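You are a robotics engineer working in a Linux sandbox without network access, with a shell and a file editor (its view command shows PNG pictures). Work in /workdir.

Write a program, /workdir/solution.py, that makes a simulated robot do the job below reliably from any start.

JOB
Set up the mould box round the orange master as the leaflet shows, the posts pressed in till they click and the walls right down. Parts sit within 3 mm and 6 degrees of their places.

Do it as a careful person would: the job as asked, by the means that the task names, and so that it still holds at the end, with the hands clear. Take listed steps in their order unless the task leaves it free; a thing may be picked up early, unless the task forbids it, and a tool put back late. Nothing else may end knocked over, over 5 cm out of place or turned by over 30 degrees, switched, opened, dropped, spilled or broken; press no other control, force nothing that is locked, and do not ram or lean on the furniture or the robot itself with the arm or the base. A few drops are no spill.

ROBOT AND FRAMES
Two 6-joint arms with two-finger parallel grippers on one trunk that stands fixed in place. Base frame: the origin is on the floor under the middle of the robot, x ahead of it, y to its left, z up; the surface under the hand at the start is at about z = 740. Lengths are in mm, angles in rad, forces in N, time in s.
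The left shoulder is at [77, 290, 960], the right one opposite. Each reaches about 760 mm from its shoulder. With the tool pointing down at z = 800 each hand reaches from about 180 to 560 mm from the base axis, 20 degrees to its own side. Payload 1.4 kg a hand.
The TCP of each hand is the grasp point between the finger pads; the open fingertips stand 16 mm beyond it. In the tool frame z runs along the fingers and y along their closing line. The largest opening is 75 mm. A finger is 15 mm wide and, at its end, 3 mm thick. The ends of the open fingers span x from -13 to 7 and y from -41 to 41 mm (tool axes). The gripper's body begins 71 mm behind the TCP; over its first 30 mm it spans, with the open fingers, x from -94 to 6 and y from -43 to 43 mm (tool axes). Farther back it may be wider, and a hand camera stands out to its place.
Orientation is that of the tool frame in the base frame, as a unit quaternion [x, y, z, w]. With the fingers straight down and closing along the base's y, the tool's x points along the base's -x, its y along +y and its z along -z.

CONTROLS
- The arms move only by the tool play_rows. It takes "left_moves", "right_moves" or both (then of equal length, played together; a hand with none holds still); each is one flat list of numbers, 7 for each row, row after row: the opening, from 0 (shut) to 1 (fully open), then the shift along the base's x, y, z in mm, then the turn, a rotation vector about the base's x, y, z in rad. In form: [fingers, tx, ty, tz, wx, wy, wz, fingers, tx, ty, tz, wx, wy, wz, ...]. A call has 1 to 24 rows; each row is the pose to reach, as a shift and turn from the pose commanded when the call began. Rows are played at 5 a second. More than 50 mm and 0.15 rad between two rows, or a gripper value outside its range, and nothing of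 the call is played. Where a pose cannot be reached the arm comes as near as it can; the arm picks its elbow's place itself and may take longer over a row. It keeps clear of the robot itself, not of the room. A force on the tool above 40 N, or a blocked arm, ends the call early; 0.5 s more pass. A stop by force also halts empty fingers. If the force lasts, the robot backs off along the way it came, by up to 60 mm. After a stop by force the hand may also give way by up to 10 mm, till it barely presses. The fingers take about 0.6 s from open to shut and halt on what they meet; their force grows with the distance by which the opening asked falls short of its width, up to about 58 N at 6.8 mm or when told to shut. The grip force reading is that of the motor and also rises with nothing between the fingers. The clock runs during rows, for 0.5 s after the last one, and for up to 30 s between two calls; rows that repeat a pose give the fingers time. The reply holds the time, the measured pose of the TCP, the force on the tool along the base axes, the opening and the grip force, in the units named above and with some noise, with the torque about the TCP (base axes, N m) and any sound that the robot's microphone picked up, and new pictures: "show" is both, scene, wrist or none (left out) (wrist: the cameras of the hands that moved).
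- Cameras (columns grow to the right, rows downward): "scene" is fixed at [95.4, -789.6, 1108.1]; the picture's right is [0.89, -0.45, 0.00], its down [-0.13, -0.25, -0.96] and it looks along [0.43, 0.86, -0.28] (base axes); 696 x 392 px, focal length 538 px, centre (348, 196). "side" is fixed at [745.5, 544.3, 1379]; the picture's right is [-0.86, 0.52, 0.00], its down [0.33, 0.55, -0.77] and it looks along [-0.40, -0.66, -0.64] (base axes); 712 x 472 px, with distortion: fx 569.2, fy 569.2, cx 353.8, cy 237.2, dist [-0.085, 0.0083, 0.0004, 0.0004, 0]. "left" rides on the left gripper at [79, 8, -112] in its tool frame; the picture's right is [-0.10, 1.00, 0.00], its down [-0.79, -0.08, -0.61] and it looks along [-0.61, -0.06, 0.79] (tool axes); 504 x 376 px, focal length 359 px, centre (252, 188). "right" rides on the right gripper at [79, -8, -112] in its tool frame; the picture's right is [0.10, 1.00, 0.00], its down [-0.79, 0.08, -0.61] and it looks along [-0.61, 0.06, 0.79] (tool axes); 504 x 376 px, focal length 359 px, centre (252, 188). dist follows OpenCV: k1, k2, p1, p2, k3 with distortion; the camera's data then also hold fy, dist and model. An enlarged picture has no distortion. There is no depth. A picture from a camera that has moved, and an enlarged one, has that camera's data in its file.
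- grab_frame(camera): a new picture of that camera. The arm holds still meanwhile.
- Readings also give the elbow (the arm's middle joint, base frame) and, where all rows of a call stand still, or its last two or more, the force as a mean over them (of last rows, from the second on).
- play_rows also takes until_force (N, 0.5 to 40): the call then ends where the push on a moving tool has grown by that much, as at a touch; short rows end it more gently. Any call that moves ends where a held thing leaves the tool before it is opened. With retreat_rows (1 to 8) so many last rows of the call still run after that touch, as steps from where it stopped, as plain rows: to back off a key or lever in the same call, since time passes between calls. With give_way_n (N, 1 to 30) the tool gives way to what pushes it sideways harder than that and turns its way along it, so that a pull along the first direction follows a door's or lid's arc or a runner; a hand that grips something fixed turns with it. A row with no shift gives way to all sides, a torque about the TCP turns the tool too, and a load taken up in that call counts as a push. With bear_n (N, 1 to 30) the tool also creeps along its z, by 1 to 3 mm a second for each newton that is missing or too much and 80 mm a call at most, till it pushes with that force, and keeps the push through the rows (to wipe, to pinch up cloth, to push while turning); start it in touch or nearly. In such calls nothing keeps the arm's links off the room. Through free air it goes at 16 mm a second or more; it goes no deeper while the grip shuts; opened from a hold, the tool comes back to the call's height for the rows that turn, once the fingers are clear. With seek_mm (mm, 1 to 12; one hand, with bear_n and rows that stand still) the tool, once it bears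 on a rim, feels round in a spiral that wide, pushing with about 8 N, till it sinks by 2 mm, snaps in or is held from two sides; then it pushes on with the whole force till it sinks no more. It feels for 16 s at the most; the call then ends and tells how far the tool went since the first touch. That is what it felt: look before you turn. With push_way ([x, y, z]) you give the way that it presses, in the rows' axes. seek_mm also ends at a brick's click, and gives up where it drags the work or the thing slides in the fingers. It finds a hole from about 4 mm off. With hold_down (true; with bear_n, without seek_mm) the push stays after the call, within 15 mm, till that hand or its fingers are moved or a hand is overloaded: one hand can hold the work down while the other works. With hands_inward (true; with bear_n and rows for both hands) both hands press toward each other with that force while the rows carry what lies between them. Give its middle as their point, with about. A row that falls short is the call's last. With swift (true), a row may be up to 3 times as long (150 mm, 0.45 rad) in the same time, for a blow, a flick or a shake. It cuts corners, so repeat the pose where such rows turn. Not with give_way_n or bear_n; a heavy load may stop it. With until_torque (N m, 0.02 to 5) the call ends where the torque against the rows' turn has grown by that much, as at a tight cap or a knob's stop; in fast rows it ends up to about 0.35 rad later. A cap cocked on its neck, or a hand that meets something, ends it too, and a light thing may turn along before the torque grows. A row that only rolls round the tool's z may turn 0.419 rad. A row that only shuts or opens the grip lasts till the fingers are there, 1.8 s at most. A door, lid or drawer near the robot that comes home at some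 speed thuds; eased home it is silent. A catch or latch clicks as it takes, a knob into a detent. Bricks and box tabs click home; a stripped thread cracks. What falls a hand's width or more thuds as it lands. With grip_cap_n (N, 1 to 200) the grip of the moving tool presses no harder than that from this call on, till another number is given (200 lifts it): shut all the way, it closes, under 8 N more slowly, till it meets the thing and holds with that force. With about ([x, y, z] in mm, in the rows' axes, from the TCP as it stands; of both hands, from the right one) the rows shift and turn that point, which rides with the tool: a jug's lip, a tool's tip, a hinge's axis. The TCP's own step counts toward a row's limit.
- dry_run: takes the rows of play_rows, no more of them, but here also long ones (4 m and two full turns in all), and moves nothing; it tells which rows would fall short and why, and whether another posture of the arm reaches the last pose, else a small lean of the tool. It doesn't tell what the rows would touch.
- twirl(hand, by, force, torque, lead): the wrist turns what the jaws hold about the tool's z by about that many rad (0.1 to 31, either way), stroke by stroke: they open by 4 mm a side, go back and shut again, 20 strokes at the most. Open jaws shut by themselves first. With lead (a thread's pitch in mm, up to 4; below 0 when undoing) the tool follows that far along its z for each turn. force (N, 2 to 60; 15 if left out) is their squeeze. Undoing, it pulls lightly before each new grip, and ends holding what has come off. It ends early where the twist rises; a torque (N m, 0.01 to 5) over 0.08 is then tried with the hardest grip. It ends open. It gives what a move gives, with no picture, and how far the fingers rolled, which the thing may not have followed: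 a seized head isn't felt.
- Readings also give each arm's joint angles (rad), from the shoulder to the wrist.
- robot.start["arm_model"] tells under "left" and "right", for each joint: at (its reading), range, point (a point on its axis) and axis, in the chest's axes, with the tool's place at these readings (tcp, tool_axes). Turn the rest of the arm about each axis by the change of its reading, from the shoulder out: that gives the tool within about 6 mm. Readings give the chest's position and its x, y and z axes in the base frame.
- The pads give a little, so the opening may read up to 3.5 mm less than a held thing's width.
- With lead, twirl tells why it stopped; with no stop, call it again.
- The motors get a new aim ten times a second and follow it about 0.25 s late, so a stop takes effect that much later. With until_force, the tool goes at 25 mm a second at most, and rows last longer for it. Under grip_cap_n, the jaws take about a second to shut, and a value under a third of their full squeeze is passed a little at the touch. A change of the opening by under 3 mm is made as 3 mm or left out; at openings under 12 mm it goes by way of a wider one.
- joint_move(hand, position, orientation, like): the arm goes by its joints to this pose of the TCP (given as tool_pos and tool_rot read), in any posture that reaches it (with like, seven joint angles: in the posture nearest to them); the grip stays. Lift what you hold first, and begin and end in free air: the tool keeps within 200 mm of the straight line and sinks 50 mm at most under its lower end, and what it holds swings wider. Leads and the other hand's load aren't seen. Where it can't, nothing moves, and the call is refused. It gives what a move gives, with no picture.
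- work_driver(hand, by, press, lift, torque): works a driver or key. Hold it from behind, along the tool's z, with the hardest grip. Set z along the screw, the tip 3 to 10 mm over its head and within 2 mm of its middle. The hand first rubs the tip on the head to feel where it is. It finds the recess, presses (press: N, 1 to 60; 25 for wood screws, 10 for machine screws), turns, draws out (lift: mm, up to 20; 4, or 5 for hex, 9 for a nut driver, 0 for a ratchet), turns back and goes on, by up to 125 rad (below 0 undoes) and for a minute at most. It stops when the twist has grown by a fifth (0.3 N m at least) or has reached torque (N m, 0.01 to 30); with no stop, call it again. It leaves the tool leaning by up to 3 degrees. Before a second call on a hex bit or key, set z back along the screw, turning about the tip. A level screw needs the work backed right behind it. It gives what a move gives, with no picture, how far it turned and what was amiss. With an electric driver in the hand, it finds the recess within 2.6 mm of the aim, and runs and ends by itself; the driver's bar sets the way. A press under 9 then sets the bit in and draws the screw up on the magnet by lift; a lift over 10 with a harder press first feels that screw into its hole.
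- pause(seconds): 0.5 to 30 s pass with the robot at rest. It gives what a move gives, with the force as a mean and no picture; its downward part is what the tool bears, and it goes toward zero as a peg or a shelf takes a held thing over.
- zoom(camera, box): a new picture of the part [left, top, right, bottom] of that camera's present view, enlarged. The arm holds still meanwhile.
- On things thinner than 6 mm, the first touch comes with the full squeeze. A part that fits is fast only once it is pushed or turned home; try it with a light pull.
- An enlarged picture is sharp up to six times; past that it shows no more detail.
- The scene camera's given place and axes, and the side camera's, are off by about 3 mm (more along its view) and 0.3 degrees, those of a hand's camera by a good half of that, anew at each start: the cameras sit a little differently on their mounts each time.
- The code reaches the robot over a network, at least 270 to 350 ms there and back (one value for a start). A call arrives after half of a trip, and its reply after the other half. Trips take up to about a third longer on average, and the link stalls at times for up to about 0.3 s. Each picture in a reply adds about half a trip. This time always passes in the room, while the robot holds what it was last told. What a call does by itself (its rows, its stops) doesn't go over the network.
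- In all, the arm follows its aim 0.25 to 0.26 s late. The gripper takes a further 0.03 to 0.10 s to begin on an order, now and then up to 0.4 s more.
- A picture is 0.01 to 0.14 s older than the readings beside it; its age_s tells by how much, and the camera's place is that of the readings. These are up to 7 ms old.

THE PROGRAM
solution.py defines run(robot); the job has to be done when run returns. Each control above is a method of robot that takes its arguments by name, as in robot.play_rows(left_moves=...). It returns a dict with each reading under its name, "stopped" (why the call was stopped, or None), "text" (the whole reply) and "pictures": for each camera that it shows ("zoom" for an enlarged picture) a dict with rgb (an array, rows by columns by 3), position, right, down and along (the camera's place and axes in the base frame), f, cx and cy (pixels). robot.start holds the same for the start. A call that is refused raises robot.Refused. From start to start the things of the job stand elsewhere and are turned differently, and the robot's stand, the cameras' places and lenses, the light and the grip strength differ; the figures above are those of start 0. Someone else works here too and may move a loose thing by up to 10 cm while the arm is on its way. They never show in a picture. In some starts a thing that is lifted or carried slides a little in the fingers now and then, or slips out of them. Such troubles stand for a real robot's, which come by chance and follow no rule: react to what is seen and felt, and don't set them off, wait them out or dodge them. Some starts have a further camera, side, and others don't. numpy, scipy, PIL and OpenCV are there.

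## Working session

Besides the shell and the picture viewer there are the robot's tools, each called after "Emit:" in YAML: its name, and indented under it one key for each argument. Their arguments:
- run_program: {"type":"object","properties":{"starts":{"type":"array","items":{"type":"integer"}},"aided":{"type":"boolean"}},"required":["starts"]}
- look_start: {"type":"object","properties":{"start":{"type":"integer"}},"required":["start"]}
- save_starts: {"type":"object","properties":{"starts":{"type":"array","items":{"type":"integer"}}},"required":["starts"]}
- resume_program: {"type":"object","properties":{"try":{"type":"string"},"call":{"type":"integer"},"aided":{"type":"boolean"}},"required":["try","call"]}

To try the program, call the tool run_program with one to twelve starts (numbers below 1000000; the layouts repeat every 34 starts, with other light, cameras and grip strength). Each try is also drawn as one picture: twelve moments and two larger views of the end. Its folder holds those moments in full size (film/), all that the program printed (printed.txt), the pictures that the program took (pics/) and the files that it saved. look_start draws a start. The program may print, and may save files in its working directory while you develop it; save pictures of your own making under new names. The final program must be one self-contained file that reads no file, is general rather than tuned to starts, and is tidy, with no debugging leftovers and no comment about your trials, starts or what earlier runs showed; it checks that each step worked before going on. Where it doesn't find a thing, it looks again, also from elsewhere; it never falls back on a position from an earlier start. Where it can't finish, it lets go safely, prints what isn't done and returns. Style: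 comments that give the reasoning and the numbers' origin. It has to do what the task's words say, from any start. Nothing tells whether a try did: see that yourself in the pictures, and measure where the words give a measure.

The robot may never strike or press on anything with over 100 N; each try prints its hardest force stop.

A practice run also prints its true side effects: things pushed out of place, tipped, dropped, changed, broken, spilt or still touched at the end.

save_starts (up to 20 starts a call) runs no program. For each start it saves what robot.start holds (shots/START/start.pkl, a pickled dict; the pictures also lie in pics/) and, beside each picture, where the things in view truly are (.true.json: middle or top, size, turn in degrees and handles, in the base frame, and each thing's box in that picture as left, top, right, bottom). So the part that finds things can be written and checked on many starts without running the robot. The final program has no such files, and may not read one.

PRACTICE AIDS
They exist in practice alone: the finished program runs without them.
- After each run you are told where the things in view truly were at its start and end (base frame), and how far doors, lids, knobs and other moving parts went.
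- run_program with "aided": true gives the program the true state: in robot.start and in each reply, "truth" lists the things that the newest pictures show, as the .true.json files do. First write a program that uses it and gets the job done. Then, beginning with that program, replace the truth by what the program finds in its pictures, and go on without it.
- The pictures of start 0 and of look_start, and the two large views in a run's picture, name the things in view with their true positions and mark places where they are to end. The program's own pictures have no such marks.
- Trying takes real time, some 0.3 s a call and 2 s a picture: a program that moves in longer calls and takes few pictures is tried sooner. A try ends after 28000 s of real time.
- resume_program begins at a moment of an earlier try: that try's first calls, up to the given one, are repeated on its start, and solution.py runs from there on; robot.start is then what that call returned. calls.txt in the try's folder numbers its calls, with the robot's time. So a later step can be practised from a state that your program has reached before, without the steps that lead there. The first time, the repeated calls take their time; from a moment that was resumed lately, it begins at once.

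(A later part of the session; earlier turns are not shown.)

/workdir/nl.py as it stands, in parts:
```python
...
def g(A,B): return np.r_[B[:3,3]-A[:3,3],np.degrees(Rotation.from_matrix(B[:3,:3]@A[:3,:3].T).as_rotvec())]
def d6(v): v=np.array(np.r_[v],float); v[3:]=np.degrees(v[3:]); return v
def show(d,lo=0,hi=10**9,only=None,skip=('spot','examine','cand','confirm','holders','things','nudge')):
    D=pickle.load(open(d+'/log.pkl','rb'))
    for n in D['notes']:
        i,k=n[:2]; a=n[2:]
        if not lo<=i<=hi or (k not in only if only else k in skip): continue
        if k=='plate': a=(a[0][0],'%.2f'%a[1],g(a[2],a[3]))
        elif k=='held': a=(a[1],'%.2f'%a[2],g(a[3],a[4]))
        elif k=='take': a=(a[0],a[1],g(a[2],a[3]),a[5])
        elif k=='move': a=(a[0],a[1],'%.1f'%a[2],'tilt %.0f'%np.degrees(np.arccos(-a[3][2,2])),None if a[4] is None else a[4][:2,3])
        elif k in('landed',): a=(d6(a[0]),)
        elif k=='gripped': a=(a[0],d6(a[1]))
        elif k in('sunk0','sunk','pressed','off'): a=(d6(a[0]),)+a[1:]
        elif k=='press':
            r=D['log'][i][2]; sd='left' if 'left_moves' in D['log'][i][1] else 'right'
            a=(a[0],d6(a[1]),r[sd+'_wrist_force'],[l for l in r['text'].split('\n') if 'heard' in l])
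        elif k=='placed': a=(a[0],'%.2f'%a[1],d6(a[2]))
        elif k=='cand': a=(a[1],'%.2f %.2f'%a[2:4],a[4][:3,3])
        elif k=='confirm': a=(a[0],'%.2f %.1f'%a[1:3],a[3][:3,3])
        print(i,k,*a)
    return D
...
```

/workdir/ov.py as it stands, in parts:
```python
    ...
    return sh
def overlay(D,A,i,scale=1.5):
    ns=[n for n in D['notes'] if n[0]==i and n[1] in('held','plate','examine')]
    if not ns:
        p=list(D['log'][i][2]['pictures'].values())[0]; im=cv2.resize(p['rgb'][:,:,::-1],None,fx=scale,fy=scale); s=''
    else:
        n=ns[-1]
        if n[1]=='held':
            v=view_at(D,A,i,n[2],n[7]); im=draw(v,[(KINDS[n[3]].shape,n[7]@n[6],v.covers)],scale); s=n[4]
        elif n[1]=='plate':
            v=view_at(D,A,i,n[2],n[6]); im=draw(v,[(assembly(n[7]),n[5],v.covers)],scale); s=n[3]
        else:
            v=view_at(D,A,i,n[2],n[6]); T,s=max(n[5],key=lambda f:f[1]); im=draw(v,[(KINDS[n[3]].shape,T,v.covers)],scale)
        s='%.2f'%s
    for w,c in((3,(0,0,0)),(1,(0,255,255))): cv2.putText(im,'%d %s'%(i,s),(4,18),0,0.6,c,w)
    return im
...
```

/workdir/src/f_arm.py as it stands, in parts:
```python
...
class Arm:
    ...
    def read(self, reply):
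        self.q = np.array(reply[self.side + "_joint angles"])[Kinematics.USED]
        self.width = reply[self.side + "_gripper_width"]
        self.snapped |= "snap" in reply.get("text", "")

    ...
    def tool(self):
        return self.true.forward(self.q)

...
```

View /workdir/pics/m.png

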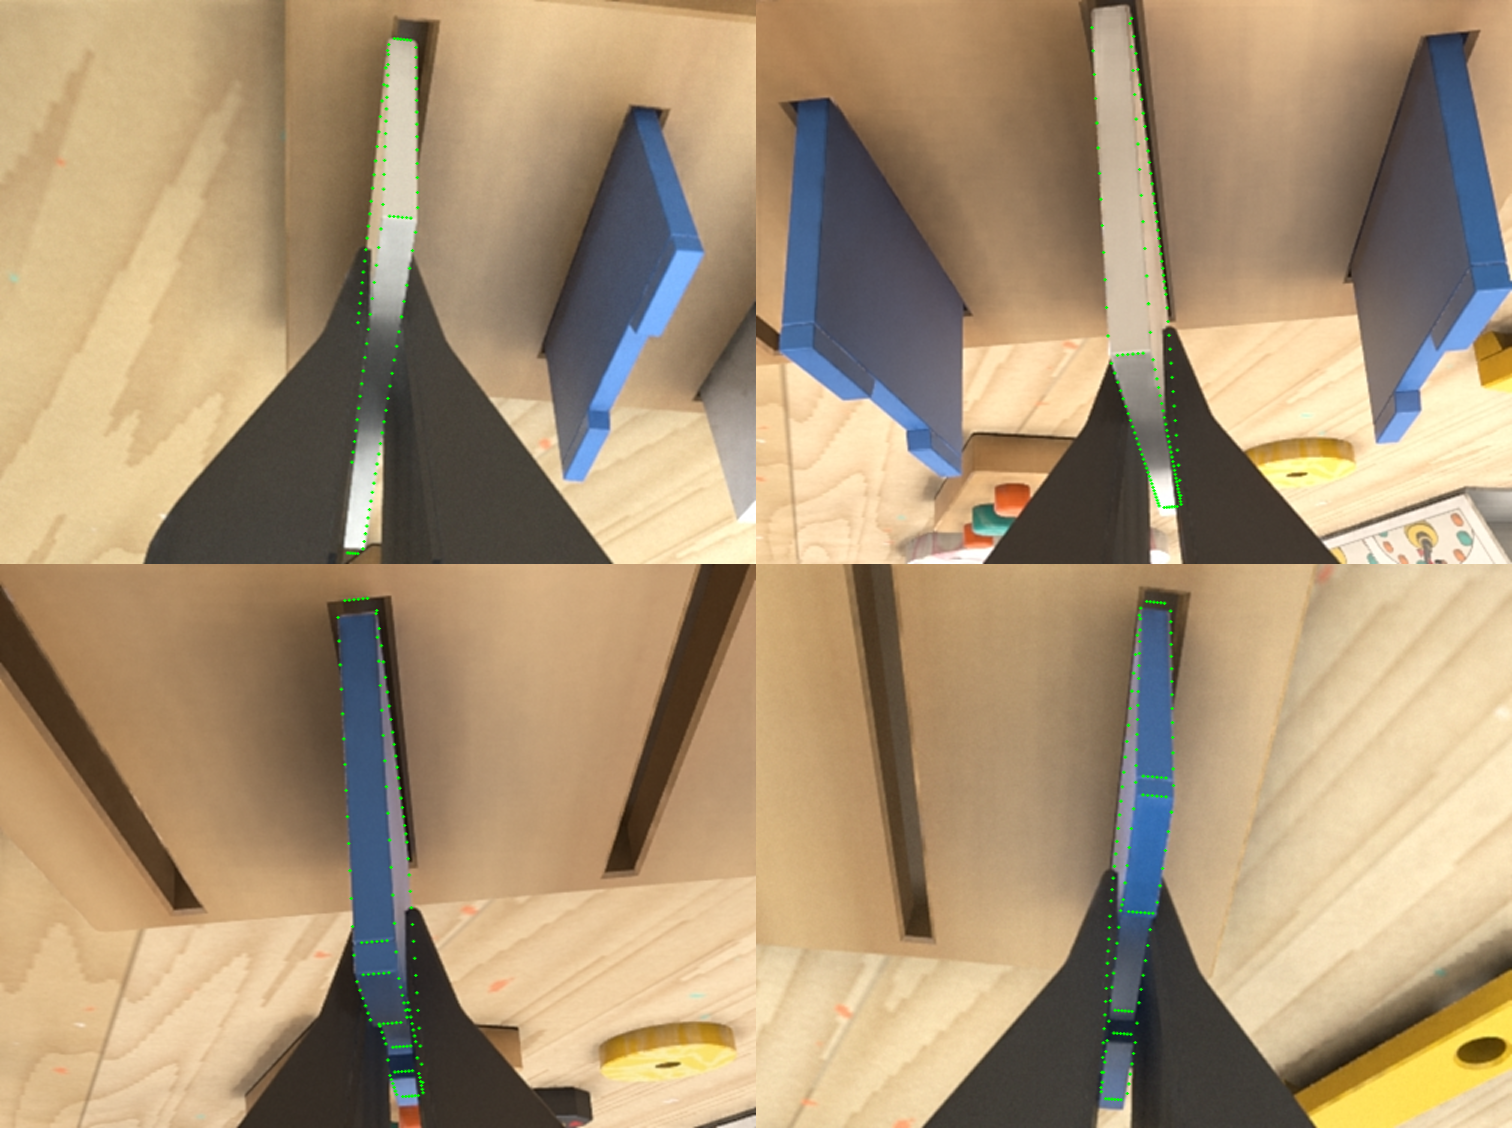

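```bash
cd /workdir && export OMP_NUM_THREADS=1 OPENBLAS_NUM_THREADS=1 && python3 - <<'E'
s=open('ov.py').read()
s=s.replace("def overlay(D,A,i,scale=1.5):\n","def overlay(D,A,i,scale=1.5):\n    while not D['log'][i][2].get('pictures'): i+=1\n")
open('ov.py','w').write(s)
s=open('nl.py').read()
s=s.replace("""    for n in D['notes']:
        i,k=n[:2]; a=n[2:]
""","""    held=None
    for n in D['notes']:
        i,k=n[:2]; a=n[2:]
        if k=='held': held=(a[1],a[4] if a[2]>0.4 else a[3])
        if k=='move' or k=='placed': held=None
""")
s=s.replace("""g(a[2],a[3]))
        elif k=='held'""","""g(a[2],a[3]))+terr(D,i,held,a[3],a[4])
        elif k=='held'""")
s=s.replace("def show(","""MID={'post':23.5,'master':16,'white wall':26,'blue wall':26,'bridge':9,'funnel':23}
def terr(D,i,held,P,tool):
    tr=D['log'][i][2].get('truth')
    if not tr or not held: return ()
    T=tool@held[1]; m=T[:3,3]+T[:3,2]*MID[held[0]]
    pl=[t for t in tr if 'base plate' in t['name']]; pa=[t for t in tr if held[0] in t['name'] and 'holder' not in t['name']]
    if not pl or not pa: return ()
    pa=min(pa,key=lambda t:np.linalg.norm(t['centre']-m))
    e=(m-P[:3,3]-[0,0,12])-(np.array(pa['centre'])-pl[0]['centre'])
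    R=T[:3,:3] if held[0] in('white wall','blue wall','bridge') else np.eye(3)
    return ('ERR',e@R)
def show(""")
open('nl.py','w').write(s)
E
python3 nl.py runs/014_start70 675 735 | cut -c1-130; python3 ov.py runs/014_start70 700 744 745 764 765 770 771 778 779
```

```text
676 held blue wall 0.52 [ 0.6  0.   1.2  0.3 -0.1  0.1]
679 held blue wall 0.53 [-0.1  0.1  0.2 -0.3 -0.2  0.5]
680 plate r 0.61 [-1.  -2.3 -1.9 -0.2 -0.1  0.2] ERR [ 2.3  0.1 -1.8]
683 held blue wall 0.49 [-0.2  0.   0.1 -0.  -0.2 -0. ]
684 plate r 0.58 [ 0.6 -0.3  1.  -0.1 -0.2  0. ] ERR [ 2.5  0.  -0.8]
684 hover [-0.2 -1.  -0.6 -0.   0.  -0.2]
685 sunk0 [-1.5 -0.7 51.2 -0.2  0.3 -0. ]
686 press 0 [ 4.1 -0.1 45.3  0.1 -0.5 -0.1] [2.5, 2.4, -0.5] []
687 press 2 [ 1.3 -1.8 32.7 -0.4 -0.2 -0.4] [-4.0, -1.7, -1.1] []
689 held blue wall 0.57 [ 2.7 -0.1 -2.5 -0.1  1.3 -0.2]
690 plate r 0.60 [-0.4 -1.5 -1.1  0.1  0.2 -0.1] ERR [-0.4  0.4  0.1]
690 sunk [-1.4  0.2 35.8 -0.3  0.9 -0.1]
691 press 0 [-0.7 -0.   0.8 -0.2  0.2 -0.1] [0.0, -0.3, 2.1] []
692 press 3 [-0.3 -0.1  1.  -0.   0.1  0.1] [3.0, 2.4, 4.9] []
692 pressed [-0.3 -0.1  1.  -0.   0.1  0.1] False
697 plate r 0.50 [ 0.9  0.6  0.9  0.  -0.3  0. ] ERR [-2.7 -1.2 30.7]
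698 placed blue wall 0.70 [-0.   0.1  0.2 -0.2 -0.1  0.1]
698 move blue wall right 12.8 tilt 37 [55.  0.]
701 take right blue wall [ 1.1 -1.8 -0.4  0.  -0.   0.3] 29.0
703 near 0.70 [-2.   1.5  1.8]
704 landed [ 1.  -0.9  1.9  0.  -0.2 -0.1]
705 gripped 4.2 [ 3.3 -1.   2.2 -0.1 -0.9  0. ]
708 held blue wall 0.51 [-1.6  0.3  0.4 -0.4  0.8 -0.1]
711 held blue wall 0.48 [-0.4 -0.2  0.7  0.3  0.3  0.3]
712 plate r 0.55 [ 0.4  3.1 -0.4  0.1  0.1  0.2] ERR [-0.1 -0.8 -0. ]
715 held blue wall 0.44 [-0.7  0.2  0.6 -0.1 -0.3 -0.3]
716 plate r 0.69 [-0.3 -4.4  1.  -0.7 -0.2 -0.5] ERR [0.7 1.2 0.4]
716 hover [-1.2  5.2  0.3  0.3  0.1  1.4]
720 held blue wall 0.54 [ 8.5 -0.3 -8.1  0.2 15.  -1.2]
721 plate r 0.68 [ 0.8 -0.7  0.4  0.  -0.1  0. ] ERR [-4.6  0.6 -0.4]
721 hover [-16.2   3.3   0.    1.1   9.9   0.8]
728 held blue wall 0.56 [-0.5  0.1  0.5 -0.2 -0.  -0.2]
729 plate r 0.61 [-0.3 -0.9  0.9 -0.1 -0.3  0.2] ERR [-3.   1.3 -1. ]
729 hover [ 1.8  1.7 -0.6 -0.1  1.3  0.2]
```

View /workdir/pics/m.png

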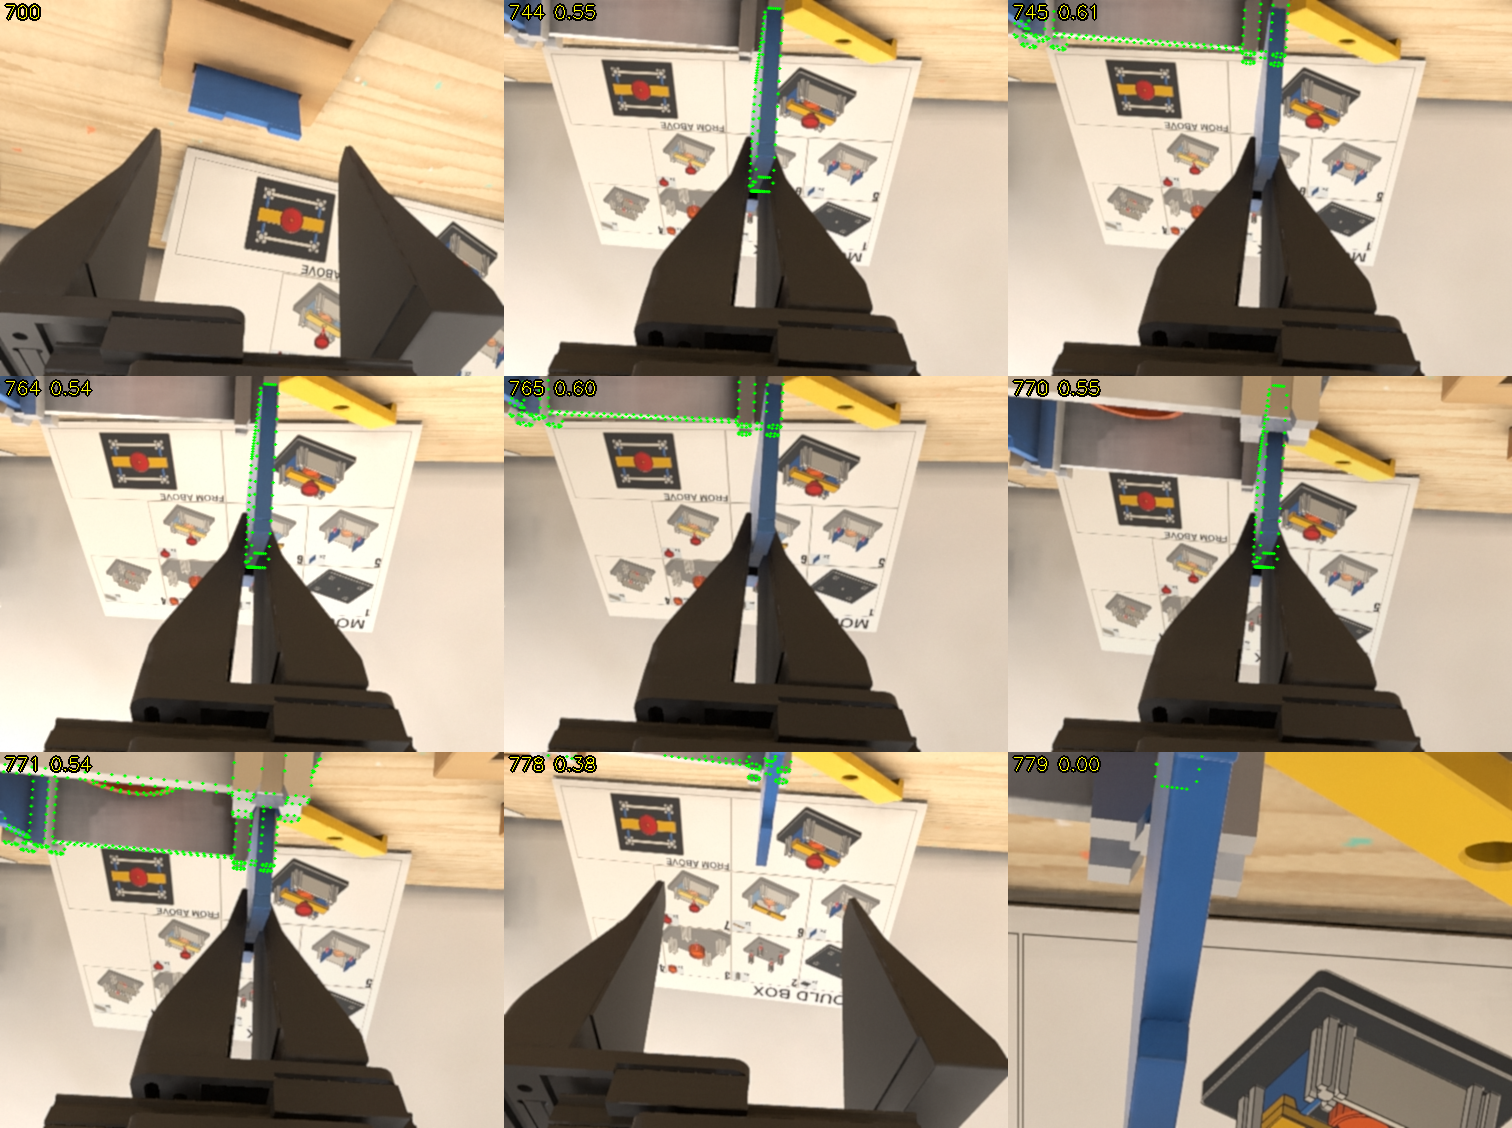

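```bash
cd /workdir && export OMP_NUM_THREADS=1 OPENBLAS_NUM_THREADS=1 && python3 nl.py runs/014_start76 255 295 | cut -c1-130; echo; python3 nl.py runs/014_start78 290 302| cut -c1-130;  python3 nl.py runs/014_start78 436 448| cut -c1-130; echo; python3 nl.py runs/014_start79 515 523| cut -c1-130; python3 ov.py runs/014_start76 286 288 runs/014_start78 442 445 runs/014_start79 519 521
```

```text
255 plate l 0.55 [ 0.1 -0.3  0.6 -0.1 -0.  -0. ] ERR [-4.7 -7.3 -5.1]
255 hover [ 1.9  1.6 -0.4 -0.3 -0.   0. ]
261 held post 0.61 [-0.  -0.   0.1  0.1  0.   0. ]
262 plate l 0.54 [ 0.2  1.3  0.1  0.1 -0.   0.3] ERR [-4.9 -8.  -5.2]
262 hover [ 0.5 -1.1 -0.2 -0.7  0.1 -0.3]
263 sunk0 [-3.6 -1.1  4.4 -1.2  1.3 -0.4]
264 press 2 [-3.2 -2.2  3.6 -0.9  1.  -0.1] [2.5, -1.6, 3.3] []
266 held post 0.58 [-0.7  0.  -0.6 -0.  -0.9 -0. ]
267 plate l 0.55 [ 0.8  0.2 -0.9  0.2 -0.1 -0.1] ERR [-5.1 -6.8 -5.1]
267 sunk [-3.5 -1.6  4.7 -0.3  0.6  0. ]
271 held post 0.61 [ 0.7 -0.   0.6  0.   0.9  0. ]
272 plate l 0.56 [ 0.7  0.8  0.9 -0.2 -0.   0.2] ERR [-4.7 -7.6 -4.8]
272 hover [-1.1 -0.5 -0.8 -0.3  0.1 -0.1]
273 sunk0 [-2.   1.7  4.4 -0.1  0.7 -0.1]
274 press 2 [-4.2  1.   3.2  0.2  0.9 -0.2] [-3.0, 3.0, 6.1] []
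276 held post 0.58 [-0.7  0.  -0.6 -0.  -0.9 -0. ]
277 plate l 0.55 [-1.2 -1.9 -1.   0.1  0.  -0.4] ERR [-5.  -7.5 -5.2]
277 sunk [-2.4  3.3  4.3  0.9  0.3  0.2]
277 pressed [-2.4  3.3  4.3  0.9  0.3  0.2] False
282 plate l 0.37 [-0.4  0.6  0.7 -0.1 -0.   0.2] ERR [ 62.2 -31.9  55.4]
283 placed post 0.10 [-0.2  1.5  0.5  0.1  0.6 -1.9]
283 move post right 1.4 tilt 0 [-55.  42.]
286 plate r 0.39 [-0.4  3.3  1.9  0.2  0.4  0.2]
286 take right post [-0.3  3.   2.4  0.2  0.4  0.2] 38.0
288 near 0.16 [-0.6  2.8  0.2]
288 trouble the post isn't under the hand
289 move post right 1.4 tilt 0 [-55.  42.]
291 plate r 0.40 [ 0.4 -0.6  0.1  0.1  0.1 -0.2]
291 take right post [ 0.5 -0.4  0.3  0.1  0.1 -0.2] 38.0
293 near 0.17 [-0.1  2.6  0.2]
293 trouble the post isn't under the hand
294 move post right 1.4 tilt 0 [-55.  42.]

291 take left post [-0.6  1.9 -0.9  0.   0.  -0.1] 38.0
293 near 0.76 [ 0.4 -0.3  0.1]
294 landed [ 1.4 -0.  -0.1 -0.  -0.3 -0. ]
295 gripped 18.9 [ 1.2  0.4  0.7  0.  -0.3  0. ]
297 held post 0.63 [ 1.9 -0.2  0.7 -0.1  0.4 -0.2]
298 trouble the left arm stopped: stopped in row 5 (left hand): the held thing left the tool; the commanded pose is now the measur
437 move post right 3.0 tilt 48 [-55. -42.]
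443 take right post [ 3.8  1.9  2.  -0.  -0.   0.2] 38.0
445 near 0.13 [ 2.7 -0.4 -1.6]
445 trouble the post isn't under the hand
446 move post right 3.1 tilt 48 [-55. -42.]

515 plate r 0.65 [ 0.8  0.3  1.7  0.2 -0.  -0. ] ERR [ 1.8  0.1 29.5]
516 placed blue wall 0.74 [ 0.1 -0.9  0.1  0.  -0.1  0.5]
516 move blue wall right 7.2 tilt 36 [-55.   0.]
519 take right blue wall [-1.  -3.5 -0.8  0.  -0.  -0.4] 25.0
521 near 0.29 [ 0.   2.3 -0.3]
521 trouble the blue wall isn't under the hand
522 move blue wall right 6.9 tilt 36 [-55.   0.]
```

View /workdir/pics/m.png

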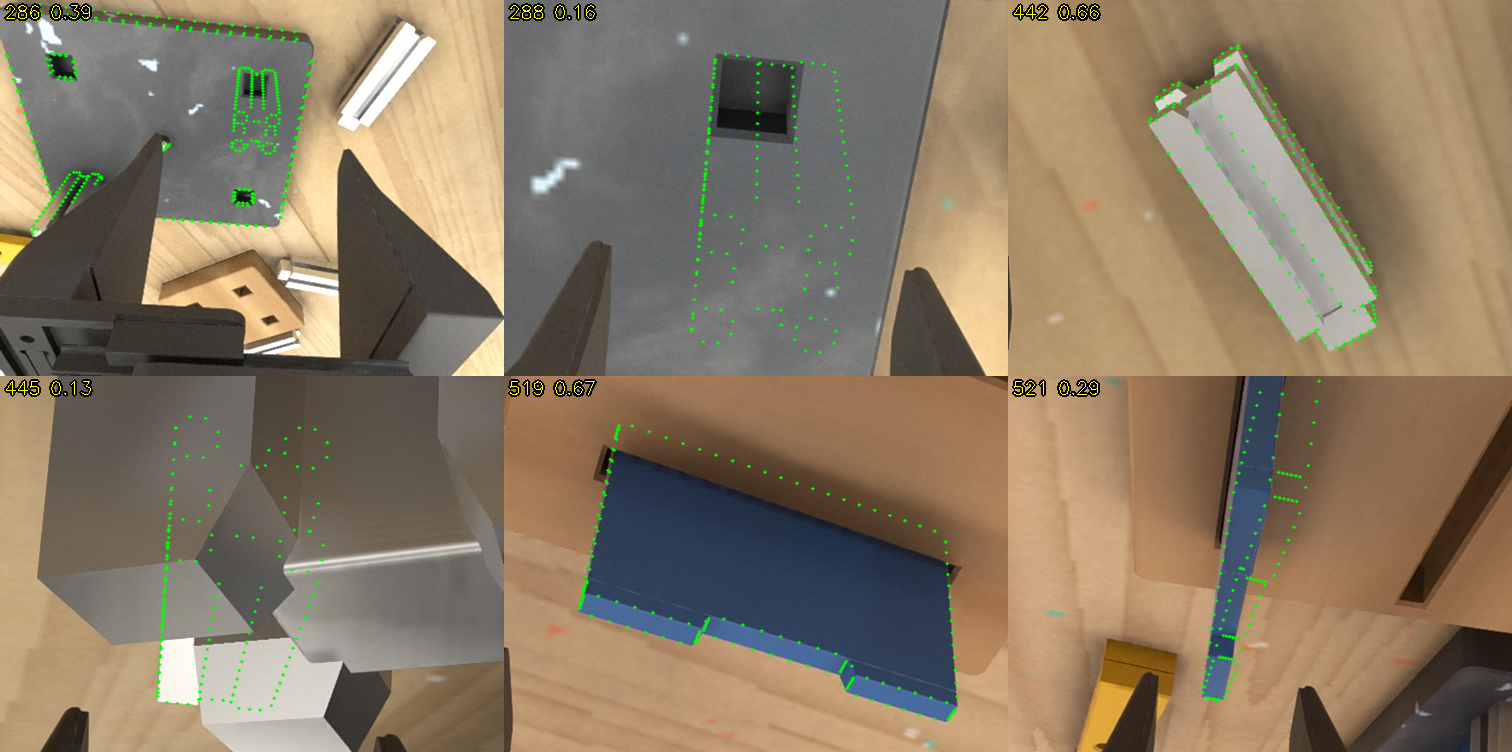

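```bash
cd /workdir && export OMP_NUM_THREADS=1 OPENBLAS_NUM_THREADS=1 && python3 nl.py runs/014_start76 200 246 | cut -c1-130; echo; python3 nl.py runs/014_start75 700 790 | cut -c1-130
```

```text
201 near 0.71 [ 2.7 -2.3  0.2]
203 landed [ 0.8  0.8  1.4 -0.5  0.1  0.1]
204 gripped 19.0 [ 0.7  0.6  1.1 -0.8  0.2  0.2]
207 held post 0.58 [ 0.   0.  -0.5 -0.4 -0.5  0.3]
210 held post 0.63 [11.6 -1.  12.2  0.6 17.1  0.8]
211 plate l 0.44 [-1.5 -4.8  1.7  0.  -0.2  0. ] ERR [-5.  -7.4 -2.7]
214 held post 0.61 [-0.4 -0.1  0.4  0.2 -0.2 -0.1]
215 plate l 0.57 [ 1.  -0.6 -1.4 -0.1  0.1 -0.1] ERR [-4.4 -7.1 -4.3]
215 hover [-2.1  0.8 -0.2  0.2 -0.2  0.1]
220 held post 0.62 [-0.2 -0.   0.2 -0.  -0.  -0. ]
221 plate l 0.57 [ 0.4  0.9  0.4 -0.   0.   0.1] ERR [-4.9 -7.1 -4.7]
221 hover [ 0.1 -0.5 -0.5  0.2 -0.4  0.1]
222 sunk0 [-3.   0.8  4.4  0.7  0.4  0.5]
223 press 2 [-1.1  0.7  4.1 -0.1  0.6 -0. ] [-3.2, 1.6, 5.3] []
225 held post 0.59 [-0.8  0.  -0.6 -0.  -1.  -0.1]
226 plate l 0.56 [ 1.3  0.7 -1.   0.  -0.   0.1] ERR [-4.4 -7.6 -5. ]
226 sunk [-1.8  1.1  5.2  0.8  0.1 -0.1]
230 held post 0.62 [ 0.8 -0.1  0.6  0.   1.   0. ]
231 plate l 0.57 [ 0.1 -0.1  1.  -0.1 -0.   0.1] ERR [-4.6 -7.7 -4.5]
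231 hover [-0.7 -0.1 -0.6 -0.3  0.2 -0.1]
232 sunk0 [-2.5  0.8  4.8 -0.6  0.9 -0.2]
233 press 2 [-3.3 -0.4  3.6 -0.2  0.9  0.1] [1.9, -0.1, 5.3] []
235 held post 0.59 [-0.9  0.  -0.5 -0.1 -1.  -0. ]
236 plate l 0.55 [-1.4 -0.8 -1.2  0.2 -0.1 -0.3] ERR [-4.4 -6.6 -5. ]
236 sunk [-1.2  1.   4.9  0.5  0.5  0.4]
240 held post 0.62 [ 0.8 -0.1  0.7  0.   1.   0.1]
241 plate l 0.52 [ 1.3  1.3  1.  -0.2  0.   0.3] ERR [-5.3 -7.8 -4.3]
241 hover [-0.3 -2.9 -0.5 -0.7  0.1 -0.3]
244 held post 0.62 [-0.1 -0.   0.1  0.  -0.  -0. ]
245 plate l 0.55 [-1.1 -0.4  0.   0.   0.1 -0.1] ERR [-4.5 -7.9 -4.8]
245 hover [ 1.1  0.8 -0.5 -0.   0.   0.1]
246 sunk0 [-2.5  2.8  4.2  0.6  1.   0.2]

700 plate r 0.68 [-1.5 -1.8 -3.7  0.3 -0.1 -0.1] ERR [ 4.2  0.7 -1.7]
702 held blue wall 0.60 [-0.  -0.  -0.   0.1 -0.  -0.1]
703 plate r 0.71 [ 1.  -1.2  0.1 -0.6 -0.  -0.1] ERR [ 4.2  0.4 -1.3]
703 hover [-1.7 -0.3 -1.   0.4 -0.2  0.2]
705 held blue wall 0.63 [ 0.  0.  0. -0.  0. -0.]
706 plate r 0.72 [ 0.2  0.2  0.6 -0.  -0.1 -0. ] ERR [ 4.3  0.9 -1. ]
706 hover [-0.2  0.1 -0.9  0.5 -0.3  0.3]
707 sunk0 [-0.2 -0.6 52.7  0.3 -0.3  0.2]
708 press 0 [-0.2  3.  51.5  0.7  0.1  0.1] [0.3, 0.6, 6.8] []
709 press 2 [-0.8  1.6 51.3  0.6 -0.1 -0.3] [-3.8, -2.7, 7.3] []
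710 held blue wall 0.64 [ 0.8  0.  -0.9 -0.1  0.2  0.2]
711 plate r 0.70 [-1.7  0.6 -1.5 -0.3  0.1  0.4] ERR [ 3.3  1.  -0.7]
711 sunk [ 0.8 -0.5 53.4  0.6 -0.  -0.8]
714 held blue wall 0.63 [-0.7 -0.1  0.8  0.1 -0.2 -0.1]
715 plate r 0.70 [ 1.9 -0.8  1.2  0.3 -0.1 -0.4] ERR [ 3.9  1.  -1.3]
715 hover [-2.   1.7 -0.9  0.  -0.1  0.5]
717 held blue wall 0.65 [-0.1  0.   0.1 -0.   0.  -0.1]
718 plate r 0.70 [ 0.   0.3  0.2 -0.  -0.  -0. ] ERR [ 4.2  1.  -0.9]
718 hover [-0.4 -0.1  0.  -0.3 -0.4  0.2]
719 sunk0 [-1.  -1.5 52.  -0.8 -0.3  0.2]
720 press 0 [-0.6  2.7 52.4  0.4  0.3  0.1] [2.7, 2.1, 5.4] []
721 press 2 [-1.7  1.3 51.6  0.6 -0.  -0.2] [-3.1, -2.4, 7.2] []
722 held blue wall 0.63 [ 0.8  0.  -0.9 -0.   0.3  0.1]
723 plate r 0.70 [-2.   0.4 -1.3 -0.2  0.1  0.4] ERR [ 4.   0.3 -0.7]
723 sunk [ 0.2 -0.6 53.4  0.6 -0.  -0.6]
726 held blue wall 0.66 [-0.7  0.   0.8  0.  -0.2 -0. ]
727 plate r 0.70 [ 2.  -0.5  1.2  0.3 -0.1 -0.4] ERR [ 3.5  0.5 -1.3]
727 hover [-3.   0.6 -0.7 -0.1 -0.1  0.2]
729 held blue wall 0.64 [-0.1  0.   0.1 -0.  -0.  -0. ]
730 plate r 0.70 [-0.3  0.1  0.1 -0.  -0.  -0. ] ERR [ 3.5  0.4 -0.9]
730 hover [ 0.3  0.8 -0.1 -0.2 -0.5  0. ]
731 sunk0 [ 0.7 -0.6 52.3 -0.6 -0.5 -0. ]
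732 press 0 [-0.9  5.4 44.8  1.2 -0.1  0.5] [0.1, 1.3, 0.9] []
733 press 2 [-1.5  4.2 33.4  0.7  0.3  0.4] [-2.2, -1.5, 0.1] []
734 held blue wall 0.65 [ 0.8 -0.1 -1.  -0.   0.2  0. ]
735 plate r 0.71 [-1.1 -0.7 -0.6 -0.3  0.   0.2] ERR [ 3.1  0.3 -1.3]
735 sunk [-0.3  3.5 34.5  0.8  0.3  0.2]
736 press 0 [-1.2  3.4  1.2  0.6  0.3  0.3] [0.2, -0.7, 0.8] []
737 press 3 [-0.8  2.8 -0.9  0.5  0.1  0.1] [3.6, 3.7, 4.3] []
737 pressed [-0.8  2.8 -0.9  0.5  0.1  0.1] False
742 plate r 0.60 [-0.4  1.6  1.   0.3  0.   0.1] ERR [ 2.5  0.8 27.5]
743 placed blue wall 0.74 [-0.2 -0.  -0.2  0.5  0.1  0.5]
743 move bridge left 2.9 tilt 15 [0. 0.]
749 take left bridge [-1.1  1.   2.2 -0.   0.  -0.1] 44.0
751 near 0.82 [-0.   0.2 -0.5]
752 landed [-0.2 -0.5 -1.2 -0.  -0.1 -0.2]
753 gripped 25.0 [-0.2 -0.5 -1.2 -0.1 -0.1 -0.1]
755 held bridge 0.64 [-0.6  0.1  0.1  0.2  0.7 -0. ]
757 held bridge 0.69 [ 0.9 -0.1 -1.3  0.1  0.1  0.1]
758 plate l 0.71 [-0.1  0.8 -1.1  0.6  0.2  0.3] ERR [-2.2  0.   1.7]
760 held bridge 0.75 [ 0.2  0.1 -0.2 -0.2 -0.1  0.1]
761 plate l 0.67 [0.2 0.6 0.3 0.1 0.1 0.1] ERR [-1.7 -0.3  2. ]
761 hover [-1.9  0.9 -0.2  0.2  0.2 -0.5]
764 held bridge 0.75 [-0.  0.  0. -0. -0.  0.]
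765 plate l 0.66 [-0.1 -0.6  0.1  0.   0.  -0.1] ERR [-1.7  0.2  2. ]
765 hover [-0.8  1.4 -0.2  0.3 -0.2  0.2]
766 sunk0 [-1.4  1.   2.8  0.4  0.   0.2]
767 press 2 [-0.8  1.7  2.1  0.3  0.2 -0.1] [-2.6, 1.6, 4.1] []
768 held bridge 0.74 [ 0.1 -0.  -0.   0.   0.2 -0. ]
769 plate l 0.62 [ 0.3  1.2 -0.5 -0.   0.   0.1] ERR [-2.   0.2  1.8]
769 sunk [-1.2  0.5  2.6  0.3  0.4 -0.2]
772 held bridge 0.77 [-0.   0.1  0.  -0.2 -0.   0. ]
773 plate l 0.65 [ 0.8  0.4  1.  -0.1 -0.1  0.2] ERR [-1.9  0.1  1.5]
773 hover [-2.1  0.3 -0.3  0.2  0.2 -0.2]
779 held bridge 0.74 [ 0.   0.  -0.  -0.1 -0.   0. ]
780 plate l 0.66 [-0.9 -1.2 -0.4  0.1 -0.  -0.3] ERR [-1.7 -0.2  2. ]
780 hover [-1.2  1.9 -0.3  0.5 -0.1  0.3]
786 held bridge 0.75 [-0.   0.   0.  -0.1  0.   0. ]
787 plate l 0.66 [-0.2 -0.2 -0.2 -0.   0.   0. ] ERR [-2.4  0.3  1.9]
787 hover [-1.7  1.4 -0.2  0.5  0.1  0.1]
```

```bash
cd /workdir && export OMP_NUM_THREADS=1 OPENBLAS_NUM_THREADS=1 && python3 nl.py runs/014_start75 300 330 move,take,near,trouble,gripped,held,cand | cut -c1-130; python3 nl.py runs/014_start75 436 456 move,take,near,trouble,cand| cut -c1-130; echo; python3 nl.py runs/014_start79 225 305 move,take,near,trouble,cand | cut -c1-130; echo;  python3 nl.py runs/014_start70 284 420 move,take,trouble; python3 - <<'E'
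import pickle,numpy as np,glob
for d in sorted(glob.glob('runs/014_start*')):
    try: D=pickle.load(open(d+'/log.pkl','rb'))
    except Exception: continue
    # jumps of things that aren't near the hand
    last={}
    for i,(n,kw,r) in enumerate(D['log']):
        tr=r.get('truth')
        if not tr: continue
        for t in tr:
            if t['name'] in ('fluted master model','red pouring funnel','yellow bridge bar','mould base plate','post holder','wall holder','funnel holder'):
                c=np.array(t['centre']); 
                if t['name'] in last and np.linalg.norm(c-last[t['name']][1])>8 and abs(c[2]-last[t['name']][1][2])<1: print(d,last[t['name']][0],i,t['name'],last[t['name']][1],c)
                last[t['name']]=(i,c)
E
```

```text
301 move post left 1.4 tilt 0 [-55.  42.]
303 take left post [-1.1  1.8  2.3  0.6  0.   0.6] 38.0
305 near 0.78 [0.8 1.1 1.6]
307 gripped 19.1 [ 1.  -0.9  1.7 -0.1 -0.4 -0.2]
308 held post 0.79 [-0.3  0.   0.1 -0.1 -0.1 -0.1]
317 move post left 9.4 tilt 90 None
323 trouble the post isn't where it was
329 cand post 0.40 0.01 [439.1 -38.3 750. ]
330 cand white wall 0.48 0.09 [420.   35.2 748. ]
437 move post left 5.2 tilt 90 None
441 cand post 0.66 0.63 [498.3 360.3 750. ]
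442 cand post 0.62 0.61 [434.4 350.2 750.6]
442 take left post [ 55.1   7.9   0.3   0.   -0.  179.7] 38.0
442 trouble the post lies otherwise than it did
443 move post left 5.6 tilt 70 None
446 cand post 0.74 0.84 [441.7 353.5 750. ]
447 cand post 0.46 0.60 [499.1 362.8 750.7]
447 take left post [ -56.6   -6.7   -0.    -0.     0.  -179.8] 38.0
447 trouble the post lies otherwise than it did
448 move post left 5.2 tilt 90 None
451 cand post 0.62 0.78 [443.  352.6 750.1]
452 cand post 0.53 0.63 [425.  349.7 750.7]
453 cand post 0.42 0.27 [506.6 355.4 750. ]
453 take left post [ 1.4 -0.9  0.2  0.   0.   0.1] 38.0
455 near 0.75 [-0.2 -0.2 -0. ]

233 move post left 3.2 tilt 54 [-55.  42.]
236 cand post 0.68 0.60 [490.4 322.9 751.3]
237 cand post 0.42 0.58 [550.2 311.4 751.9]
237 take left post [ -56.4   11.8    0.9   -0.     0.  -179.9] 38.0
237 trouble the post lies otherwise than it did
238 move post left 3.2 tilt 54 [-55.  42.]
241 cand post 0.77 0.68 [415.7 234.4 750.4]
242 cand post 0.58 0.44 [362.9 271.5 750.4]
243 cand post 0.50 0.31 [429.9 224.6 750.1]
243 take left post [-2.5 -1.3  1.1 -0.   0.  -0.3] 38.0
245 near 0.84 [ 1.8  1.9 -2.6]
274 move post left 1.4 tilt 0 [-55.  42.]
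277 take left post [-3.2  0.7  3.4 -0.1  0.   0.2] 38.0
279 near 0.82 [ 0.  -0.   1.1]
291 move post left 5.4 tilt 110 None
295 cand post 0.68 0.82 [546.  311.6 751.2]
296 cand post 0.55 0.48 [481.1 324.1 752.2]
296 take left post [ 55.6 -11.3  -0.1   0.   -0.  179.9] 38.0
296 trouble the post lies otherwise than it did
297 move post left 5.4 tilt 70 None
300 cand post 0.69 0.83 [545.6 309.3 751. ]
301 cand post 0.59 0.57 [485.6 321.3 752.2]
301 take left post [-0.4 -2.3 -0.2  0.  -0.  -0.3] 38.0
303 near 0.85 [-1.4  2.2 -0.7]

284 trouble no way was found to move a post
373 move post left 6.5 tilt 90 None
383 take left post [-1.5  0.1  1.1  0.  -0.   0.1] 28.0
405 move post left 3.1 tilt 42 [55. 42.]
410 take left post [-0.8 -0.  -0.2  0.   0.   0.1] 38.0
runs/014_start70 461 462 fluted master model [481. 328. 756.] [511. 379. 756.]
runs/014_start70 787 788 yellow bridge bar [634. 117. 749.] [626. 125. 749.]
runs/014_start72 397 398 fluted master model [423. 411. 756.] [345. 377. 756.]
```

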